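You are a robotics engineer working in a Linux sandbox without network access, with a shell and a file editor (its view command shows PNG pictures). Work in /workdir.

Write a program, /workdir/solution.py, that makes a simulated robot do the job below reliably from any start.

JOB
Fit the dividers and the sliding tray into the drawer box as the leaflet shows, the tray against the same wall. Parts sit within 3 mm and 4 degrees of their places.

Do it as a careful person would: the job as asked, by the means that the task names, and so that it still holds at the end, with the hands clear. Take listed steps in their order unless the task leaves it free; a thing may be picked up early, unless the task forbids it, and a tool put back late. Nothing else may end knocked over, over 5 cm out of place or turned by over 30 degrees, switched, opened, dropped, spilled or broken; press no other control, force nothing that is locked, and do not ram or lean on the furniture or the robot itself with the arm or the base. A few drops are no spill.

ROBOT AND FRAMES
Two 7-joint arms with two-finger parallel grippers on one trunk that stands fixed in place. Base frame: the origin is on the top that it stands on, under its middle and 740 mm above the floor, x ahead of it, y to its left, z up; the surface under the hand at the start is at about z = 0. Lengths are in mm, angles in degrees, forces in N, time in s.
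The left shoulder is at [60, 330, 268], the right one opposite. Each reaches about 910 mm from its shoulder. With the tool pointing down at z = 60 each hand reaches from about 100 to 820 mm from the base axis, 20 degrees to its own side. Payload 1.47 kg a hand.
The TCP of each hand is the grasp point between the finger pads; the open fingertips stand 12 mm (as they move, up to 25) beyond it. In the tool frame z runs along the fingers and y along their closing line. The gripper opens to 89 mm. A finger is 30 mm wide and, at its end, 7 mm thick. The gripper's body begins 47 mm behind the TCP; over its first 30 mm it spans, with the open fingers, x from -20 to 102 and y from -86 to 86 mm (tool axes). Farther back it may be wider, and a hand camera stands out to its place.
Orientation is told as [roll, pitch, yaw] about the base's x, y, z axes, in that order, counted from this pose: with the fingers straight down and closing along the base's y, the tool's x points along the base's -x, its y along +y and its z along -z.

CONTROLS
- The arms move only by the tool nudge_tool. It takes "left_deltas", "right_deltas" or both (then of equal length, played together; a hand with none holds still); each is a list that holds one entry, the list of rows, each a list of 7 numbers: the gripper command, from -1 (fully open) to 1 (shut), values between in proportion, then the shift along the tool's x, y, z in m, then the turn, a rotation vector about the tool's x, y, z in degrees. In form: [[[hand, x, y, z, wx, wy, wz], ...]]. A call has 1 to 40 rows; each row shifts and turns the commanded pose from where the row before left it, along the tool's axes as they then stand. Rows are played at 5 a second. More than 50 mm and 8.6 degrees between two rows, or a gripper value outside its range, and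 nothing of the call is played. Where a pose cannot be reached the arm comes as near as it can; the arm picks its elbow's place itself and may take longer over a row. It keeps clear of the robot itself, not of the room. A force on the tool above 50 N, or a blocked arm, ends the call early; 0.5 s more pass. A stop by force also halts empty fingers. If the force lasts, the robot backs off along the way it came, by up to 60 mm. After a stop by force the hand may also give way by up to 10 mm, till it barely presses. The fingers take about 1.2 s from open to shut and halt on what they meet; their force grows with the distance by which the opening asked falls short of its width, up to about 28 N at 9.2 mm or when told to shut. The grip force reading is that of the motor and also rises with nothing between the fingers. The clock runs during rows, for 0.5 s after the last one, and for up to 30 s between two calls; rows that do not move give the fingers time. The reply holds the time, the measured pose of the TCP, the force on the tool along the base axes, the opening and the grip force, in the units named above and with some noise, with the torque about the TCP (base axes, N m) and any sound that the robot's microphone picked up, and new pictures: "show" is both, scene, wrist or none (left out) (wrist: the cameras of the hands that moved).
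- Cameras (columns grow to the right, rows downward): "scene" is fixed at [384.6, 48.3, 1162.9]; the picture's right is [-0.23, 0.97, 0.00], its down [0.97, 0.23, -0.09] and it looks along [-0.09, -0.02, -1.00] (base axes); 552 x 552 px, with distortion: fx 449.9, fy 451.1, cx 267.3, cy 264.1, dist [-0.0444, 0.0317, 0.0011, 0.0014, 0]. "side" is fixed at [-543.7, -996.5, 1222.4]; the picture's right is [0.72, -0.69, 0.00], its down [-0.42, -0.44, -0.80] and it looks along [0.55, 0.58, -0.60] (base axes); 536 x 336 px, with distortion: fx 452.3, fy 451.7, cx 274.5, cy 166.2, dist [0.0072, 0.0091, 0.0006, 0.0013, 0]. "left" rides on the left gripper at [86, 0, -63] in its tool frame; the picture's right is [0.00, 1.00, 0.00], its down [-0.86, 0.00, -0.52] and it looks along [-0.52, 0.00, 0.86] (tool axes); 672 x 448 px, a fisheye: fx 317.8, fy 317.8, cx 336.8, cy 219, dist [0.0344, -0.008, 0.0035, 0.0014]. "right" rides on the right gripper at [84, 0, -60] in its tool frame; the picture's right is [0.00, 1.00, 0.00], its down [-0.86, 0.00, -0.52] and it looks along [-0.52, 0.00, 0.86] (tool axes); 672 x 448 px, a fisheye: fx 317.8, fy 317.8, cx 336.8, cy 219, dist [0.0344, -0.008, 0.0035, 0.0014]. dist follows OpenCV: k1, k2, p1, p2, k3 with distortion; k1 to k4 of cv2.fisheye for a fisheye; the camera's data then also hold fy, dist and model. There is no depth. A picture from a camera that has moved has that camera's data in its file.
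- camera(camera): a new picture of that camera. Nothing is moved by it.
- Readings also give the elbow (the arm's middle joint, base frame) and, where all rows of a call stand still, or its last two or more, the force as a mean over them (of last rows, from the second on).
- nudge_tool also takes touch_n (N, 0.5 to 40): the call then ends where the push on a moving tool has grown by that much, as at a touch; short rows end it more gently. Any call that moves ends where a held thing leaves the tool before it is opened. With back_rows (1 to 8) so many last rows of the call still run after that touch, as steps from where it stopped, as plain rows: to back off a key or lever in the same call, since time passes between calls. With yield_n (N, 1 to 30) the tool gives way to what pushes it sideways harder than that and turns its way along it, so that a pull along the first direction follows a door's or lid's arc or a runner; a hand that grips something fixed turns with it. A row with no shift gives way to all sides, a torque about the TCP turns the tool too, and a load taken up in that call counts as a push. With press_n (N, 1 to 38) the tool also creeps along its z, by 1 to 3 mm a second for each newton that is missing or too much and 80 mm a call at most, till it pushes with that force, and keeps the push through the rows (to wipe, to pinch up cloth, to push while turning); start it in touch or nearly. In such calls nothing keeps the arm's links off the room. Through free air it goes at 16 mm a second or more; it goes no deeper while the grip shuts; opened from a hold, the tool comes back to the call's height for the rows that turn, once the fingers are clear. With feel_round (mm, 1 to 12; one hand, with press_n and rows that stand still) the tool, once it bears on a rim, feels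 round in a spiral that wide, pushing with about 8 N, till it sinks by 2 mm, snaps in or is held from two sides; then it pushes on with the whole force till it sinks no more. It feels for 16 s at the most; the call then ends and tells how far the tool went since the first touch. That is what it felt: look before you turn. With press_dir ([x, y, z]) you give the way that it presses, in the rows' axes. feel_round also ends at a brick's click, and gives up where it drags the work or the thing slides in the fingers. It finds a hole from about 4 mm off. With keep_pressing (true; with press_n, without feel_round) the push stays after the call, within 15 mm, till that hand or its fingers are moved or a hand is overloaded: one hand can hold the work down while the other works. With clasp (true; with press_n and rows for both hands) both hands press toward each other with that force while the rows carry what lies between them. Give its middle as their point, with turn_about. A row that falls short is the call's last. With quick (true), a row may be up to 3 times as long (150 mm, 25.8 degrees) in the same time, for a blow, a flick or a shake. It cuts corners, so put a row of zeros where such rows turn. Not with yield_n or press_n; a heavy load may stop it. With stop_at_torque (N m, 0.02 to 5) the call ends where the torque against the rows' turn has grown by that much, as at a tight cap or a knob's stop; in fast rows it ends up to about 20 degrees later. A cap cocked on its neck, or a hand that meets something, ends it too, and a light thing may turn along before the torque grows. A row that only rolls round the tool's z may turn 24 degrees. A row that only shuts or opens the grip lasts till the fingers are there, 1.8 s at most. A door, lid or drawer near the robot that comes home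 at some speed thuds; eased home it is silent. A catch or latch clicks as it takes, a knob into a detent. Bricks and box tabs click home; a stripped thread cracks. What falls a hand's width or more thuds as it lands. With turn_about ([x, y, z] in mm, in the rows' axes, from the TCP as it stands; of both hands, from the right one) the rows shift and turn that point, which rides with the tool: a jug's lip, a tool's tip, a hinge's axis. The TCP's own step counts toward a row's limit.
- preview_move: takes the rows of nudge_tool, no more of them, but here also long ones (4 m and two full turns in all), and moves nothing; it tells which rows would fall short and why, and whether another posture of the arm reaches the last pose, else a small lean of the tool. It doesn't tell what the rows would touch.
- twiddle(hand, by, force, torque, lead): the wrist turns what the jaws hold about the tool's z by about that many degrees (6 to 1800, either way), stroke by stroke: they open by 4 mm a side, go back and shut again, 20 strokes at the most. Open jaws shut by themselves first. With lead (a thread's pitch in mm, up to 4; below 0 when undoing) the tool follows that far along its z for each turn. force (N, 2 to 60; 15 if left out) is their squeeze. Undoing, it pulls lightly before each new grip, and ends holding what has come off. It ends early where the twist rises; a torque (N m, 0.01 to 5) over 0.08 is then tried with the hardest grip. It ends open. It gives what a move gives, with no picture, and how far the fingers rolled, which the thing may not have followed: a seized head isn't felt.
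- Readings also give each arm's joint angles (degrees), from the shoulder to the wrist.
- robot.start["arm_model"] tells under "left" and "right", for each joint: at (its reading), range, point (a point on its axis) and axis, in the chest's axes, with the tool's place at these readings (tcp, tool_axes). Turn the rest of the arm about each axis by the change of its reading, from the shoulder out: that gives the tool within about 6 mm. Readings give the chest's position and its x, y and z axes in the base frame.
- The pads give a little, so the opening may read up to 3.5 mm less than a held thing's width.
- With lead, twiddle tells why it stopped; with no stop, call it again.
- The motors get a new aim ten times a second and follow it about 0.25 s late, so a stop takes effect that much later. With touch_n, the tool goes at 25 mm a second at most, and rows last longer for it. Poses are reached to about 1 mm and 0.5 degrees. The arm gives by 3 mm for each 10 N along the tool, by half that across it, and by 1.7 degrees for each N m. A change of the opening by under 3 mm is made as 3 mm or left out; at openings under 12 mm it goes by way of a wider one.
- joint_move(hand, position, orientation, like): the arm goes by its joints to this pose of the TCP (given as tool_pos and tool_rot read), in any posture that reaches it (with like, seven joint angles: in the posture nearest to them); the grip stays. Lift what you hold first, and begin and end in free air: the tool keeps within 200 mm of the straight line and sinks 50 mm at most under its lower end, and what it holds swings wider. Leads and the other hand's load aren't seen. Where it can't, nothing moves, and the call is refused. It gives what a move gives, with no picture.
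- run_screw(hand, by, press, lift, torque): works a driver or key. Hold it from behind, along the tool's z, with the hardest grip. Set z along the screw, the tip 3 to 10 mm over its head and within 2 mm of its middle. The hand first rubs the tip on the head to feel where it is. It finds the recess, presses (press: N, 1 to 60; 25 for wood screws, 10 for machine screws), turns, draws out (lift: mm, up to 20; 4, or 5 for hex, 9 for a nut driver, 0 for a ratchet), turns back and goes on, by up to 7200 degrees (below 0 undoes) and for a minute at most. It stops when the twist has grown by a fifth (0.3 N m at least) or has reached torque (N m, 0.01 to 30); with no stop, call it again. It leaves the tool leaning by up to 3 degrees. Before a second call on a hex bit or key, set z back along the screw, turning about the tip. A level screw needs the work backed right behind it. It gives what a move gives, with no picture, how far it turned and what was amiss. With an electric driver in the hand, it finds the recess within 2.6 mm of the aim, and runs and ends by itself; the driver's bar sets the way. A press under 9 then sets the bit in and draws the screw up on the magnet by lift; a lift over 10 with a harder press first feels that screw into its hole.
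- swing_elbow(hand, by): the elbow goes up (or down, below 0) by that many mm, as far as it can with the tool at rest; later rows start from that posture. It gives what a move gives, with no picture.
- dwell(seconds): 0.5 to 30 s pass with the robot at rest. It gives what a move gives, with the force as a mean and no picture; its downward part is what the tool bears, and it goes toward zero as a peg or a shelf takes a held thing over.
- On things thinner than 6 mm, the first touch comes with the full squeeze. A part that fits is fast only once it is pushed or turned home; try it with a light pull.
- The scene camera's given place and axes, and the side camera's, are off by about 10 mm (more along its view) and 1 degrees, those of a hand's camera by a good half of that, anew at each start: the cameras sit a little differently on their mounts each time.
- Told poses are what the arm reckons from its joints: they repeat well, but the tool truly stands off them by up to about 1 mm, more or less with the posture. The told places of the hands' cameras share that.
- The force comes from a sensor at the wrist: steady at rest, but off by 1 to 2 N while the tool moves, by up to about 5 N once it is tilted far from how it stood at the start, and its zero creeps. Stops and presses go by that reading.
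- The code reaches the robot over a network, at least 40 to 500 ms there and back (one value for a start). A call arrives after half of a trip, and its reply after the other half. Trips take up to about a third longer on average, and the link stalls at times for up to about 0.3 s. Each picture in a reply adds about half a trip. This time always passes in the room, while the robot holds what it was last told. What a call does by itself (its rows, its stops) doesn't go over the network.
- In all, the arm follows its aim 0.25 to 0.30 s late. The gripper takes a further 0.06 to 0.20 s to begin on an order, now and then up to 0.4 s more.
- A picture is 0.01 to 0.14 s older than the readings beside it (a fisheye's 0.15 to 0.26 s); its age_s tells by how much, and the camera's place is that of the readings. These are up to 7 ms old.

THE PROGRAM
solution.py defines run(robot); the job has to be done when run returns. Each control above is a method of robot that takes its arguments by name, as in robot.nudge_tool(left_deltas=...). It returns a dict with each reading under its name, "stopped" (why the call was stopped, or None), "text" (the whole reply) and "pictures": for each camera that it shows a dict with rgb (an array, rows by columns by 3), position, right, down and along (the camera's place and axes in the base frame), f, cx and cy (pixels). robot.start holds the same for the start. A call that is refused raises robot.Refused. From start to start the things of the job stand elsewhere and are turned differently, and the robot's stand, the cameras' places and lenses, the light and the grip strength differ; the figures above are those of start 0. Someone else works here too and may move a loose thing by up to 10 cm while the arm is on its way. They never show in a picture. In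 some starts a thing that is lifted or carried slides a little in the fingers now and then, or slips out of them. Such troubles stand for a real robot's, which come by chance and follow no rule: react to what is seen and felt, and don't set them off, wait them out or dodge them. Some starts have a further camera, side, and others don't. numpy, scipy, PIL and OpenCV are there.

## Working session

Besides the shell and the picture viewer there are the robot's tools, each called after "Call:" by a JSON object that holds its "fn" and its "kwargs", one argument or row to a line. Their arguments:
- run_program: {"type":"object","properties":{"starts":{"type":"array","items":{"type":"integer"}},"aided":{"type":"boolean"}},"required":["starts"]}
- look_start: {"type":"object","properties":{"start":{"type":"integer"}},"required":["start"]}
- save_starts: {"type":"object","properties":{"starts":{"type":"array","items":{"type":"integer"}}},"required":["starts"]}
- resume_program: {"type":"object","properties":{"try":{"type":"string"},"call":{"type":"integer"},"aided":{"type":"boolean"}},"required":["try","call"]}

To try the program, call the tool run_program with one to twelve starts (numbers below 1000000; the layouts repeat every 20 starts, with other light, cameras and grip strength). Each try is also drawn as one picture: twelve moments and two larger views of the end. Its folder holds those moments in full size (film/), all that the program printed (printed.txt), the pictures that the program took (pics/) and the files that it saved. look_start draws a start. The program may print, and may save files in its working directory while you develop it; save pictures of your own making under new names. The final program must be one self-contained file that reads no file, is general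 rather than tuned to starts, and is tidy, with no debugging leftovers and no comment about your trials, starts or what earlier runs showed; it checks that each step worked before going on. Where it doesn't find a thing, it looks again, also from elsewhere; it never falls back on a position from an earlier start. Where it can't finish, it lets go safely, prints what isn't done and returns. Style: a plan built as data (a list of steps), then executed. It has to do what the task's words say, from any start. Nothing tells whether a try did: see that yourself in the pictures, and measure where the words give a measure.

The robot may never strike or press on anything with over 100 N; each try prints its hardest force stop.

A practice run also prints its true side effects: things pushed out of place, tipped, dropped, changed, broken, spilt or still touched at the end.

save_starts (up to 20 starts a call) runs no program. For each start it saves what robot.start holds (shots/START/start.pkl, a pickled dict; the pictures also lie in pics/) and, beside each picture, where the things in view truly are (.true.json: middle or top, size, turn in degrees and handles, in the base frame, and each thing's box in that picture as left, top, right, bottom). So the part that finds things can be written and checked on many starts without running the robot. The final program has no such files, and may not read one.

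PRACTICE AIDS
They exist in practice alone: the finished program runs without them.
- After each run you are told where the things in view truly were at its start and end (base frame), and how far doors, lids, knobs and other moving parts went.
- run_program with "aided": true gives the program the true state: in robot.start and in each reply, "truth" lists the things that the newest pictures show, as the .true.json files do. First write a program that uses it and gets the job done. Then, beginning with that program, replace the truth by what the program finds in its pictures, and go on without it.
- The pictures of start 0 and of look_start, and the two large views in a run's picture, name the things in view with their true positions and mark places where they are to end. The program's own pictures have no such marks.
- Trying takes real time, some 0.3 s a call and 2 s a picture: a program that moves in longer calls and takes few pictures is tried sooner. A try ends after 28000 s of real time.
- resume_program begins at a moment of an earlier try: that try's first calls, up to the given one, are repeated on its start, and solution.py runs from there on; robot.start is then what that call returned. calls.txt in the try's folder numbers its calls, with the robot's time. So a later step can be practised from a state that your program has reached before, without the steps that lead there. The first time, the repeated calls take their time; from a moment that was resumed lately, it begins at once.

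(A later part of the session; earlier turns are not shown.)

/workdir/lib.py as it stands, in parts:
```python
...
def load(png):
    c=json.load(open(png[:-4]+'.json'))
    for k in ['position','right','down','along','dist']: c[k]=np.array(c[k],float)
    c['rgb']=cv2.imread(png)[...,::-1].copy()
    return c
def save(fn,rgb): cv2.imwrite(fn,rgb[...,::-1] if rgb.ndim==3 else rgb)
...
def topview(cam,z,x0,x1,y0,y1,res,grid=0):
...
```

Call:
{"fn": "run_program", "kwargs": {
  "starts": [236,237,238,239,240,241,242,243,244,245,246,247]
}}

```text
start 236: the program ran to its end; ended at 604 s after 319 calls; force stops 0; side effects: none; picture: runs/031_start236/film.png
truly, at the start (base frame, mm): long divider middle [371.0, 293.0, 35.0], turned 0.0 degrees; long divider middle [371.0, 401.0, 35.0], turned 0.0 degrees; cross divider middle [371.0, 221.0, 35.0], turned 0.0 degrees; cross divider middle [371.0, 257.0, 35.0], turned 0.0 degrees; cross divider middle [371.0, 329.0, 35.0], turned 0.0 degrees; cross divider middle [371.0, 365.0, 35.0], turned 0.0 degrees; sliding tray middle [371.0, -221.0, 30.0], turned -90.0 degrees; tray divider middle [301.0, -314.0, 27.0], turned 0.0 degrees; tray divider middle [441.0, -314.0, 27.0], turned 0.0 degrees; tray divider middle [371.0, -354.0, 27.0], turned 0.0 degrees; drawer box middle [371.0, 24.0, 62.0], turned -90.0 degrees; drawer leaflet middle [643.0, -311.0, 133.0], turned -88.0 degrees; drawer kit board middle [371.0, 24.0, 13.0], turned -90.0 degrees; carton leaflet middle [676.0, 195.0, 133.0], turned 90.0 degrees
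truly, at the end (base frame, mm): long divider middle [341.0, 24.0, 43.0], turned -90.0 degrees; long divider middle [421.0, 24.0, 43.0], turned -90.0 degrees; cross divider middle [381.0, 109.0, 43.0], turned 0.0 degrees; cross divider middle [381.0, -60.0, 43.0], turned 0.0 degrees; cross divider middle [381.0, -4.0, 43.0], turned 0.0 degrees; cross divider middle [381.0, 52.0, 43.0], turned 0.0 degrees; sliding tray middle [381.0, 112.0, 83.0], turned -90.0 degrees; tray divider middle [381.0, 113.0, 85.0], turned 90.0 degrees; tray divider middle [323.0, 113.0, 85.0], turned 90.0 degrees; tray divider middle [439.0, 113.0, 85.0], turned 90.0 degrees; drawer leaflet middle [643.0, -311.0, 133.0], turned -88.0 degrees
Done: each part was felt or seen to be in its place.

start 237: the program ran to its end; ended at 591 s after 311 calls; force stops 0; side effects: none; picture: runs/031_start237/film.png
truly, at the start (base frame, mm): long divider middle [371.0, 193.0, 35.0], turned 0.0 degrees; long divider middle [371.0, 301.0, 35.0], turned 0.0 degrees; cross divider middle [371.0, 121.0, 35.0], turned 0.0 degrees; cross divider middle [371.0, 157.0, 35.0], turned 0.0 degrees; cross divider middle [371.0, 229.0, 35.0], turned 0.0 degrees; cross divider middle [371.0, 265.0, 35.0], turned 0.0 degrees; sliding tray middle [327.0, -317.0, 30.0], turned 91.0 degrees; tray divider middle [301.0, -414.0, 27.0], turned 0.0 degrees; tray divider middle [441.0, -414.0, 27.0], turned 0.0 degrees; tray divider middle [371.0, -454.0, 27.0], turned 0.0 degrees; drawer box middle [371.0, -76.0, 62.0], turned -90.0 degrees; drawer kit board middle [371.0, -76.0, 13.0], turned -90.0 degrees; carton leaflet middle [676.0, 95.0, 133.0], turned 90.0 degrees; drawer leaflet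 middle [643.0, -359.0, 133.0], turned -89.0 degrees
truly, at the end (base frame, mm): long divider middle [341.0, -76.0, 43.0], turned -90.0 degrees; long divider middle [421.0, -76.0, 43.0], turned -90.0 degrees; cross divider middle [381.0, 8.0, 43.0], turned 0.0 degrees; cross divider middle [381.0, -160.0, 43.0], turned 0.0 degrees; cross divider middle [381.0, -104.0, 43.0], turned 0.0 degrees; cross divider middle [381.0, -48.0, 43.0], turned 0.0 degrees; sliding tray middle [381.0, 12.0, 83.0], turned 90.0 degrees; tray divider middle [323.0, 13.0, 85.0], turned 90.0 degrees; tray divider middle [382.0, 13.0, 85.0], turned 90.0 degrees; tray divider middle [440.0, 13.0, 85.0], turned 90.0 degrees; drawer leaflet middle [643.0, -359.0, 133.0], turned -89.0 degrees
Done: each part was felt or seen to be in its place.

start 238: the program ran to its end; ended at 727 s after 333 calls; force stops 0; side effects: none; picture: runs/031_start238/film.png
truly, at the start (base frame, mm): long divider middle [371.0, 293.0, 35.0], turned 0.0 degrees; long divider middle [371.0, 401.0, 35.0], turned 0.0 degrees; cross divider middle [371.0, 221.0, 35.0], turned 0.0 degrees; cross divider middle [371.0, 257.0, 35.0], turned 0.0 degrees; cross divider middle [371.0, 329.0, 35.0], turned 0.0 degrees; cross divider middle [371.0, 365.0, 35.0], turned 0.0 degrees; sliding tray middle [371.0, -221.0, 30.0], turned -90.0 degrees; tray divider middle [301.0, -314.0, 27.0], turned 0.0 degrees; tray divider middle [441.0, -314.0, 27.0], turned 0.0 degrees; tray divider middle [371.0, -354.0, 27.0], turned 0.0 degrees; drawer box middle [371.0, 24.0, 62.0], turned -90.0 degrees; drawer kit board middle [371.0, 24.0, 13.0], turned -90.0 degrees; drawer leaflet middle [643.0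, -303.0, 133.0], turned -90.0 degrees; carton leaflet middle [676.0, 195.0, 133.0], turned 90.0 degrees
truly, at the end (base frame, mm): long divider middle [341.0, 24.0, 43.0], turned -90.0 degrees; long divider middle [421.0, 24.0, 43.0], turned -90.0 degrees; cross divider middle [381.0, 108.0, 43.0], turned 0.0 degrees; cross divider middle [381.0, -59.0, 43.0], turned 0.0 degrees; cross divider middle [381.0, -4.0, 43.0], turned 0.0 degrees; cross divider middle [381.0, 52.0, 43.0], turned 0.0 degrees; sliding tray middle [381.0, 112.0, 83.0], turned -90.0 degrees; tray divider middle [381.0, 113.0, 85.0], turned 90.0 degrees; tray divider middle [323.0, 113.0, 85.0], turned 90.0 degrees; tray divider middle [439.0, 113.0, 85.0], turned 90.0 degrees; drawer leaflet middle [643.0, -303.0, 133.0], turned -90.0 degrees
Trouble: the sliding tray is no longer where it was
Done: each part was felt or seen to be in its place.

start 239: the program ran to its end; ended at 710 s after 327 calls; force stops 0; side effects: none; picture: runs/031_start239/film.png
truly, at the start (base frame, mm): long divider middle [371.0, 293.0, 35.0], turned 0.0 degrees; long divider middle [371.0, 401.0, 35.0], turned 0.0 degrees; cross divider middle [371.0, 221.0, 35.0], turned 0.0 degrees; cross divider middle [371.0, 257.0, 35.0], turned 0.0 degrees; cross divider middle [371.0, 329.0, 35.0], turned 0.0 degrees; cross divider middle [371.0, 365.0, 35.0], turned 0.0 degrees; sliding tray middle [371.0, -221.0, 30.0], turned -90.0 degrees; tray divider middle [301.0, -314.0, 27.0], turned 0.0 degrees; tray divider middle [441.0, -314.0, 27.0], turned 0.0 degrees; tray divider middle [371.0, -354.0, 27.0], turned 0.0 degrees; drawer box middle [371.0, 24.0, 62.0], turned -90.0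 degrees; drawer kit board middle [371.0, 24.0, 13.0], turned -90.0 degrees; carton leaflet middle [676.0, 195.0, 133.0], turned 90.0 degrees; drawer leaflet middle [653.0, -284.0, 133.0], turned -89.0 degrees
truly, at the end (base frame, mm): long divider middle [341.0, 24.0, 43.0], turned -90.0 degrees; long divider middle [421.0, 24.0, 43.0], turned -90.0 degrees; cross divider middle [381.0, 108.0, 43.0], turned 0.0 degrees; cross divider middle [381.0, -60.0, 43.0], turned 0.0 degrees; cross divider middle [381.0, -4.0, 43.0], turned 0.0 degrees; cross divider middle [381.0, 52.0, 43.0], turned 0.0 degrees; sliding tray middle [382.0, 112.0, 83.0], turned -90.0 degrees; tray divider middle [381.0, 112.0, 85.0], turned 90.0 degrees; tray divider middle [324.0, 112.0, 85.0], turned 90.0 degrees; tray divider middle [440.0, 112.0, 85.0], turned 90.0 degrees; drawer leaflet middle [653.0, -284.0, 133.0], turned -89.0 degrees
Done: each part was felt or seen to be in its place.

start 240: the program ran to its end; ended at 566 s after 329 calls; force stops 0; side effects: none; picture: runs/031_start240/film.png
truly, at the start (base frame, mm): long divider middle [371.0, 393.0, 35.0], turned 0.0 degrees; long divider middle [371.0, 501.0, 35.0], turned 0.0 degrees; cross divider middle [371.0, 321.0, 35.0], turned 0.0 degrees; cross divider middle [371.0, 357.0, 35.0], turned 0.0 degrees; cross divider middle [371.0, 429.0, 35.0], turned 0.0 degrees; cross divider middle [371.0, 465.0, 35.0], turned 0.0 degrees; sliding tray middle [371.0, -121.0, 30.0], turned -90.0 degrees; tray divider middle [301.0, -214.0, 27.0], turned 0.0 degrees; tray divider middle [441.0, -214.0, 27.0], turned 0.0 degrees; tray divider middle [371.0, -254.0, 27.0], turned 0.0 degrees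; drawer box middle [371.0, 124.0, 62.0], turned -90.0 degrees; drawer leaflet middle [639.0, -222.0, 133.0], turned -91.0 degrees; drawer kit board middle [371.0, 124.0, 13.0], turned -90.0 degrees; carton leaflet middle [676.0, 295.0, 133.0], turned 90.0 degrees
truly, at the end (base frame, mm): long divider middle [341.0, 124.0, 43.0], turned -90.0 degrees; long divider middle [421.0, 124.0, 43.0], turned -90.0 degrees; cross divider middle [382.0, 208.0, 43.0], turned 0.0 degrees; cross divider middle [382.0, 40.0, 43.0], turned 0.0 degrees; cross divider middle [382.0, 96.0, 43.0], turned 0.0 degrees; cross divider middle [382.0, 152.0, 43.0], turned 0.0 degrees; sliding tray middle [381.0, 212.0, 83.0], turned -90.0 degrees; tray divider middle [381.0, 213.0, 85.0], turned 90.0 degrees; tray divider middle [323.0, 212.0, 85.0], turned 90.0 degrees; tray divider middle [439.0, 213.0, 85.0], turned 90.0 degrees; drawer box middle [372.0, 124.0, 62.0], turned -90.0 degrees; drawer leaflet middle [639.0, -222.0, 133.0], turned -91.0 degrees; drawer kit board middle [371.0, 124.0, 13.0], turned -90.0 degrees; carton leaflet middle [676.0, 295.0, 133.0], turned 90.0 degrees
Done: each part was felt or seen to be in its place.

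start 241: the program ran to its end; ended at 586 s after 321 calls; force stops 0; side effects: none; picture: runs/031_start241/film.png
truly, at the start (base frame, mm): long divider middle [371.0, 293.0, 35.0], turned 0.0 degrees; long divider middle [371.0, 401.0, 35.0], turned 0.0 degrees; cross divider middle [371.0, 221.0, 35.0], turned 0.0 degrees; cross divider middle [371.0, 257.0, 35.0], turned 0.0 degrees; cross divider middle [371.0, 329.0, 35.0], turned 0.0 degrees; cross divider middle [371.0, 365.0, 35.0], turned 0.0 degrees; sliding tray middle [371.0, -221.0, 30.0], turned -90.0 degrees; tray divider middle [301.0, -314.0, 27.0], turned 0.0 degrees; tray divider middle [441.0, -314.0, 27.0], turned 0.0 degrees; tray divider middle [371.0, -354.0, 27.0], turned 0.0 degrees; drawer box middle [371.0, 24.0, 62.0], turned -90.0 degrees; drawer kit board middle [371.0, 24.0, 13.0], turned -90.0 degrees; drawer leaflet middle [654.0, -299.0, 133.0], turned -91.0 degrees; carton leaflet middle [676.0, 195.0, 133.0], turned 90.0 degrees
truly, at the end (base frame, mm): long divider middle [341.0, 24.0, 43.0], turned -90.0 degrees; long divider middle [421.0, 24.0, 43.0], turned -90.0 degrees; cross divider middle [381.0, 108.0, 43.0], turned 0.0 degrees; cross divider middle [381.0, -60.0, 43.0], turned 0.0 degrees; cross divider middle [381.0, -4.0, 43.0], turned 0.0 degrees; cross divider middle [381.0, 52.0, 43.0], turned 0.0 degrees; sliding tray middle [381.0, 112.0, 83.0], turned -90.0 degrees; tray divider middle [381.0, 113.0, 85.0], turned 90.0 degrees; tray divider middle [323.0, 113.0, 85.0], turned 90.0 degrees; tray divider middle [439.0, 113.0, 85.0], turned 90.0 degrees; drawer leaflet middle [654.0, -299.0, 133.0], turned -91.0 degrees
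Done: each part was felt or seen to be in its place.

start 242: the program ran to its end; ended at 589 s after 312 calls; force stops 0; side effects: none; picture: runs/031_start242/film.png
truly, at the start (base frame, mm): long divider middle [371.0, 343.0, 35.0], turned 0.0 degrees; long divider middle [371.0, 451.0, 35.0], turned 0.0 degrees; cross divider middle [371.0, 271.0, 35.0], turned 0.0 degrees; cross divider middle [371.0, 307.0, 35.0], turned 0.0 degrees; cross divider middle [371.0, 379.0, 35.0], turned 0.0 degrees; cross divider middle [371.0, 415.0, 35.0], turned 0.0 degrees; sliding tray middle [371.0, -171.0, 30.0], turned -90.0 degrees; tray divider middle [301.0, -264.0, 27.0], turned 0.0 degrees; tray divider middle [441.0, -264.0, 27.0], turned 0.0 degrees; tray divider middle [371.0, -304.0, 27.0], turned 0.0 degrees; drawer box middle [371.0, 74.0, 62.0], turned -90.0 degrees; drawer kit board middle [371.0, 74.0, 13.0], turned -90.0 degrees; carton leaflet middle [676.0, 245.0, 133.0], turned 90.0 degrees; drawer leaflet middle [656.0, -278.0, 133.0], turned -91.0 degrees
truly, at the end (base frame, mm): long divider middle [341.0, 74.0, 43.0], turned -90.0 degrees; long divider middle [421.0, 75.0, 43.0], turned -90.0 degrees; cross divider middle [381.0, 159.0, 43.0], turned 0.0 degrees; cross divider middle [381.0, -10.0, 43.0], turned 0.0 degrees; cross divider middle [381.0, 47.0, 43.0], turned 0.0 degrees; cross divider middle [381.0, 103.0, 43.0], turned 0.0 degrees; sliding tray middle [381.0, 163.0, 83.0], turned -90.0 degrees; tray divider middle [323.0, 163.0, 85.0], turned 90.0 degrees; tray divider middle [381.0, 163.0, 85.0], turned 90.0 degrees; tray divider middle [439.0, 163.0, 85.0], turned 90.0 degrees; drawer leaflet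 middle [656.0, -278.0, 133.0], turned -91.0 degrees
Done: each part was felt or seen to be in its place.

start 243: the program ran to its end; ended at 553 s after 314 calls; force stops 0; side effects: none; picture: runs/031_start243/film.png
truly, at the start (base frame, mm): long divider middle [371.0, 193.0, 35.0], turned 0.0 degrees; long divider middle [371.0, 301.0, 35.0], turned 0.0 degrees; cross divider middle [371.0, 121.0, 35.0], turned 0.0 degrees; cross divider middle [371.0, 157.0, 35.0], turned 0.0 degrees; cross divider middle [371.0, 229.0, 35.0], turned 0.0 degrees; cross divider middle [371.0, 265.0, 35.0], turned 0.0 degrees; sliding tray middle [371.0, -321.0, 30.0], turned -90.0 degrees; tray divider middle [301.0, -414.0, 27.0], turned 0.0 degrees; tray divider middle [441.0, -414.0, 27.0], turned 0.0 degrees; tray divider middle [371.0, -454.0, 27.0], turned 0.0 degrees; drawer box middle [371.0, -76.0, 62.0], turned -90.0 degrees; drawer kit board middle [371.0, -76.0, 13.0], turned -90.0 degrees; carton leaflet middle [676.0, 95.0, 133.0], turned 90.0 degrees; drawer leaflet middle [648.0, -405.0, 133.0], turned -88.0 degrees
truly, at the end (base frame, mm): long divider middle [341.0, -76.0, 43.0], turned -90.0 degrees; long divider middle [421.0, -76.0, 43.0], turned -90.0 degrees; cross divider middle [381.0, 8.0, 43.0], turned 0.0 degrees; cross divider middle [381.0, -160.0, 43.0], turned 0.0 degrees; cross divider middle [381.0, -104.0, 43.0], turned 0.0 degrees; cross divider middle [381.0, -48.0, 43.0], turned 0.0 degrees; sliding tray middle [382.0, 12.0, 83.0], turned -90.0 degrees; tray divider middle [382.0, 13.0, 85.0], turned 90.0 degrees; tray divider middle [323.0, 13.0, 85.0], turned 90.0 degrees; tray divider middle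 [440.0, 13.0, 85.0], turned 90.0 degrees; drawer leaflet middle [648.0, -405.0, 133.0], turned -88.0 degrees
Done: each part was felt or seen to be in its place.

start 244: the program ran to its end; ended at 561 s after 332 calls; force stops 0; side effects: none; picture: runs/031_start244/film.png
truly, at the start (base frame, mm): long divider middle [371.0, 293.0, 35.0], turned 0.0 degrees; long divider middle [371.0, 401.0, 35.0], turned 0.0 degrees; cross divider middle [371.0, 221.0, 35.0], turned 0.0 degrees; cross divider middle [371.0, 257.0, 35.0], turned 0.0 degrees; cross divider middle [371.0, 329.0, 35.0], turned 0.0 degrees; cross divider middle [371.0, 365.0, 35.0], turned 0.0 degrees; sliding tray middle [371.0, -221.0, 30.0], turned -90.0 degrees; tray divider middle [301.0, -314.0, 27.0], turned 0.0 degrees; tray divider middle [441.0, -314.0, 27.0], turned 0.0 degrees; tray divider middle [371.0, -354.0, 27.0], turned 0.0 degrees; drawer box middle [371.0, 24.0, 62.0], turned -90.0 degrees; drawer leaflet middle [645.0, -311.0, 133.0], turned -91.0 degrees; drawer kit board middle [371.0, 24.0, 13.0], turned -90.0 degrees; label feeder middle [834.0, -155.0, 38.0], turned 90.0 degrees; carton leaflet middle [676.0, 195.0, 133.0], turned 90.0 degrees; contents label middle [860.0, -155.0, 75.0], turned 90.0 degrees
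truly, at the end (base frame, mm): long divider middle [341.0, 24.0, 43.0], turned -90.0 degrees; long divider middle [421.0, 24.0, 43.0], turned -90.0 degrees; cross divider middle [381.0, 108.0, 43.0], turned 0.0 degrees; cross divider middle [381.0, -60.0, 43.0], turned 0.0 degrees; cross divider middle [381.0, -4.0, 43.0], turned 0.0 degrees; cross divider middle [381.0, 52.0, 43.0], turned 0.0 degrees; sliding tray middle [381.0, 112.0, 83.0], turned -90.0 degrees; tray divider middle [381.0, 113.0, 85.0], turned 90.0 degrees; tray divider middle [323.0, 113.0, 85.0], turned 90.0 degrees; tray divider middle [439.0, 113.0, 85.0], turned 90.0 degrees; drawer leaflet middle [645.0, -311.0, 133.0], turned -91.0 degrees
Done: each part was felt or seen to be in its place.

start 245: the program ran to its end; ended at 618 s after 313 calls; force stops 0; side effects: none; picture: runs/031_start245/film.png
truly, at the start (base frame, mm): long divider middle [371.0, 343.0, 35.0], turned 0.0 degrees; long divider middle [371.0, 451.0, 35.0], turned 0.0 degrees; cross divider middle [371.0, 271.0, 35.0], turned 0.0 degrees; cross divider middle [371.0, 307.0, 35.0], turned 0.0 degrees; cross divider middle [371.0, 379.0, 35.0], turned 0.0 degrees; cross divider middle [371.0, 415.0, 35.0], turned 0.0 degrees; sliding tray middle [371.0, -171.0, 30.0], turned -90.0 degrees; tray divider middle [301.0, -264.0, 27.0], turned 0.0 degrees; tray divider middle [441.0, -264.0, 27.0], turned 0.0 degrees; tray divider middle [371.0, -304.0, 27.0], turned 0.0 degrees; drawer box middle [371.0, 74.0, 62.0], turned -90.0 degrees; drawer kit board middle [371.0, 74.0, 13.0], turned -90.0 degrees; drawer leaflet middle [644.0, -263.0, 133.0], turned -89.0 degrees; carton leaflet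 middle [676.0, 245.0, 133.0], turned 90.0 degrees
truly, at the end (base frame, mm): long divider middle [341.0, 74.0, 43.0], turned -90.0 degrees; long divider middle [421.0, 74.0, 43.0], turned -90.0 degrees; cross divider middle [381.0, 158.0, 43.0], turned 0.0 degrees; cross divider middle [381.0, -10.0, 43.0], turned 0.0 degrees; cross divider middle [381.0, 46.0, 43.0], turned 0.0 degrees; cross divider middle [381.0, 102.0, 43.0], turned 0.0 degrees; sliding tray middle [381.0, 162.0, 83.0], turned -90.0 degrees; tray divider middle [381.0, 163.0, 85.0], turned 90.0 degrees; tray divider middle [322.0, 163.0, 85.0], turned 90.0 degrees; tray divider middle [439.0, 163.0, 85.0], turned 90.0 degrees; drawer leaflet middle [644.0, -263.0, 133.0], turned -89.0 degrees
Done: each part was felt or seen to be in its place.

start 246: the program ran to its end; ended at 541 s after 313 calls; force stops 0; side effects: none; picture: runs/031_start246/film.png
truly, at the start (base frame, mm): long divider middle [371.0, 293.0, 35.0], turned 0.0 degrees; long divider middle [371.0, 401.0, 35.0], turned 0.0 degrees; cross divider middle [371.0, 221.0, 35.0], turned 0.0 degrees; cross divider middle [371.0, 257.0, 35.0], turned 0.0 degrees; cross divider middle [371.0, 329.0, 35.0], turned 0.0 degrees; cross divider middle [371.0, 365.0, 35.0], turned 0.0 degrees; sliding tray middle [371.0, -221.0, 30.0], turned -90.0 degrees; tray divider middle [301.0, -314.0, 27.0], turned 0.0 degrees; tray divider middle [441.0, -314.0, 27.0], turned 0.0 degrees; tray divider middle [371.0, -354.0, 27.0], turned 0.0 degrees; drawer box middle [371.0, 24.0, 62.0], turned -90.0 degrees; drawer kit board middle [371.0, 24.0, 13.0], turned -90.0 degrees; carton leaflet middle [676.0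, 195.0, 133.0], turned 90.0 degrees; drawer leaflet middle [652.0, -313.0, 133.0], turned -89.0 degrees
truly, at the end (base frame, mm): long divider middle [341.0, 24.0, 43.0], turned -90.0 degrees; long divider middle [421.0, 24.0, 43.0], turned -90.0 degrees; cross divider middle [381.0, 108.0, 43.0], turned 0.0 degrees; cross divider middle [381.0, -60.0, 43.0], turned 0.0 degrees; cross divider middle [381.0, -4.0, 43.0], turned 0.0 degrees; cross divider middle [381.0, 52.0, 43.0], turned 0.0 degrees; sliding tray middle [381.0, 112.0, 83.0], turned -90.0 degrees; tray divider middle [323.0, 113.0, 85.0], turned 90.0 degrees; tray divider middle [381.0, 112.0, 85.0], turned 90.0 degrees; tray divider middle [439.0, 113.0, 85.0], turned 90.0 degrees; drawer leaflet middle [652.0, -313.0, 133.0], turned -89.0 degrees
Done: each part was felt or seen to be in its place.

start 247: the program ran to its end; ended at 610 s after 339 calls; force stops 0; side effects: none; picture: runs/031_start247/film.png
truly, at the start (base frame, mm): long divider middle [371.0, 343.0, 35.0], turned 0.0 degrees; long divider middle [371.0, 451.0, 35.0], turned 0.0 degrees; cross divider middle [371.0, 271.0, 35.0], turned 0.0 degrees; cross divider middle [371.0, 307.0, 35.0], turned 0.0 degrees; cross divider middle [371.0, 379.0, 35.0], turned 0.0 degrees; cross divider middle [371.0, 415.0, 35.0], turned 0.0 degrees; sliding tray middle [371.0, -171.0, 30.0], turned -90.0 degrees; tray divider middle [301.0, -264.0, 27.0], turned 0.0 degrees; tray divider middle [441.0, -264.0, 27.0], turned 0.0 degrees; tray divider middle [371.0, -304.0, 27.0], turned 0.0 degrees; drawer box middle [371.0, 74.0, 62.0], turned -90.0 degrees; drawer kit board middle [371.0, 74.0, 13.0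], turned -90.0 degrees; drawer leaflet middle [648.0, -271.0, 133.0], turned -90.0 degrees; carton leaflet middle [676.0, 245.0, 133.0], turned 90.0 degrees
truly, at the end (base frame, mm): long divider middle [341.0, 74.0, 43.0], turned -90.0 degrees; long divider middle [421.0, 74.0, 43.0], turned -90.0 degrees; cross divider middle [381.0, 158.0, 43.0], turned 0.0 degrees; cross divider middle [381.0, -10.0, 43.0], turned 0.0 degrees; cross divider middle [381.0, 46.0, 43.0], turned 0.0 degrees; cross divider middle [381.0, 102.0, 43.0], turned 0.0 degrees; sliding tray middle [382.0, 162.0, 83.0], turned -90.0 degrees; tray divider middle [324.0, 162.0, 85.0], turned 90.0 degrees; tray divider middle [382.0, 163.0, 85.0], turned 90.0 degrees; tray divider middle [440.0, 163.0, 85.0], turned 90.0 degrees; drawer leaflet middle [648.0, -271.0, 133.0], turned -90.0 degrees
Trouble: the part slipped out of the fingers
Done: each part was felt or seen to be in its place.
```

```bash
cd /workdir && cat > g7.py <<'EOF'
import glob,numpy as np,cv2,lib
rows=[]
for d,by in (('runs/030_start235',124),('runs/031_start238',24)):
    fs=[f for f in sorted(glob.glob(d+'/pics/*_right.png')) if '/000_' not in f]
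    cams=[(f,lib.load(f)) for f in fs]
    # high views over the tray's side of the board
    hi=[(f,c) for f,c in cams if c['position'][2]>300 and c['position'][1]<by-150 and c['along'][0]<-0.4]
    ims=[]
    for f,c in (hi[0],hi[3]):
        im=lib.topview(c,48,200,560,by-420,by-130,0.8,50); cv2.putText(im,d[-3:]+' '+f.split('/')[-1],(90,45),0,0.55,(255,255,0),2); ims.append(im)
    rows.append(np.concatenate(ims,1))
lib.save('tmp/moved.png',np.concatenate(rows,1))
EOF
python3 g7.py; md5sum solution.py; diff solution.py runs/031_start247/solution.py && echo same; grep -n "open(\|import \|truth\|sleep" solution.py
```

```text
5077796c60e183bb79ed7e5d7de71b1d  solution.py
same
7:from collections import namedtuple
8:from itertools import product
10:import cv2
11:import numpy as np
12:from scipy.ndimage import gaussian_filter, map_coordinates
13:from scipy.spatial.transform import Rotation
```

View /workdir/tmp/moved.png

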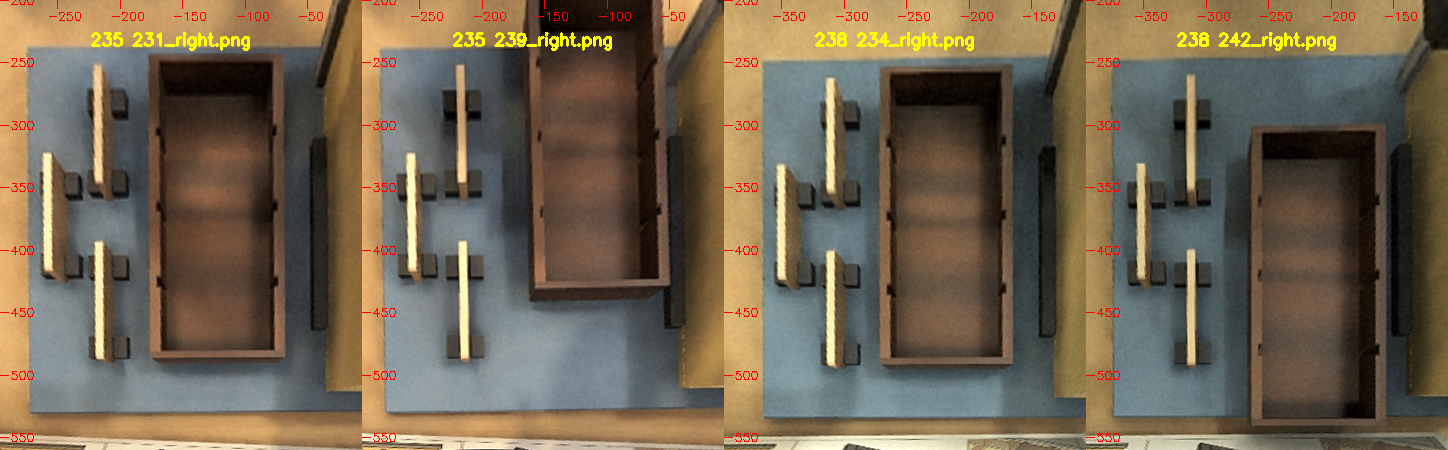

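View /workdir/runs/031_start247/film.png

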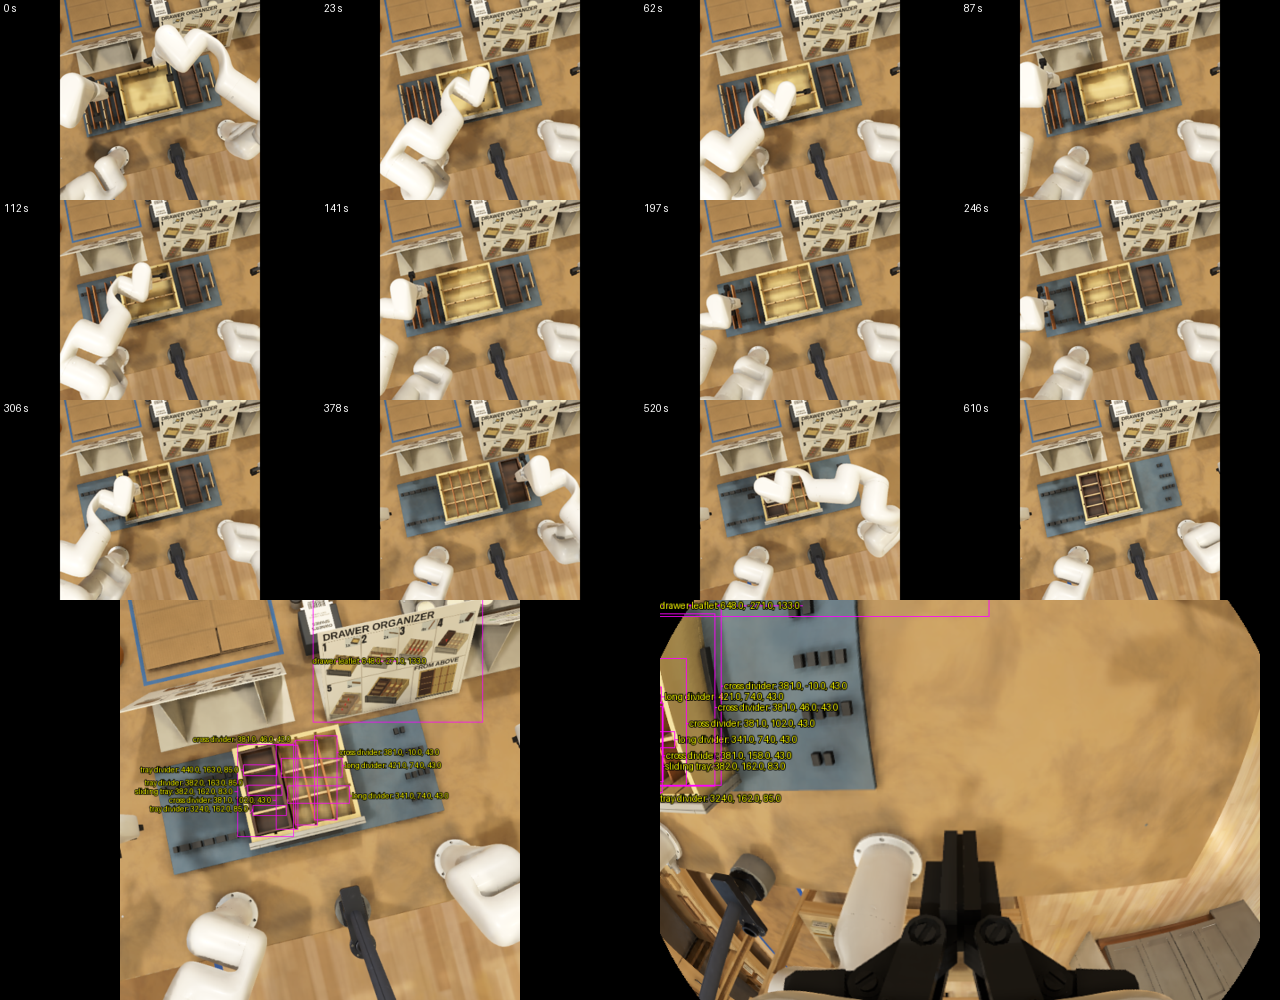

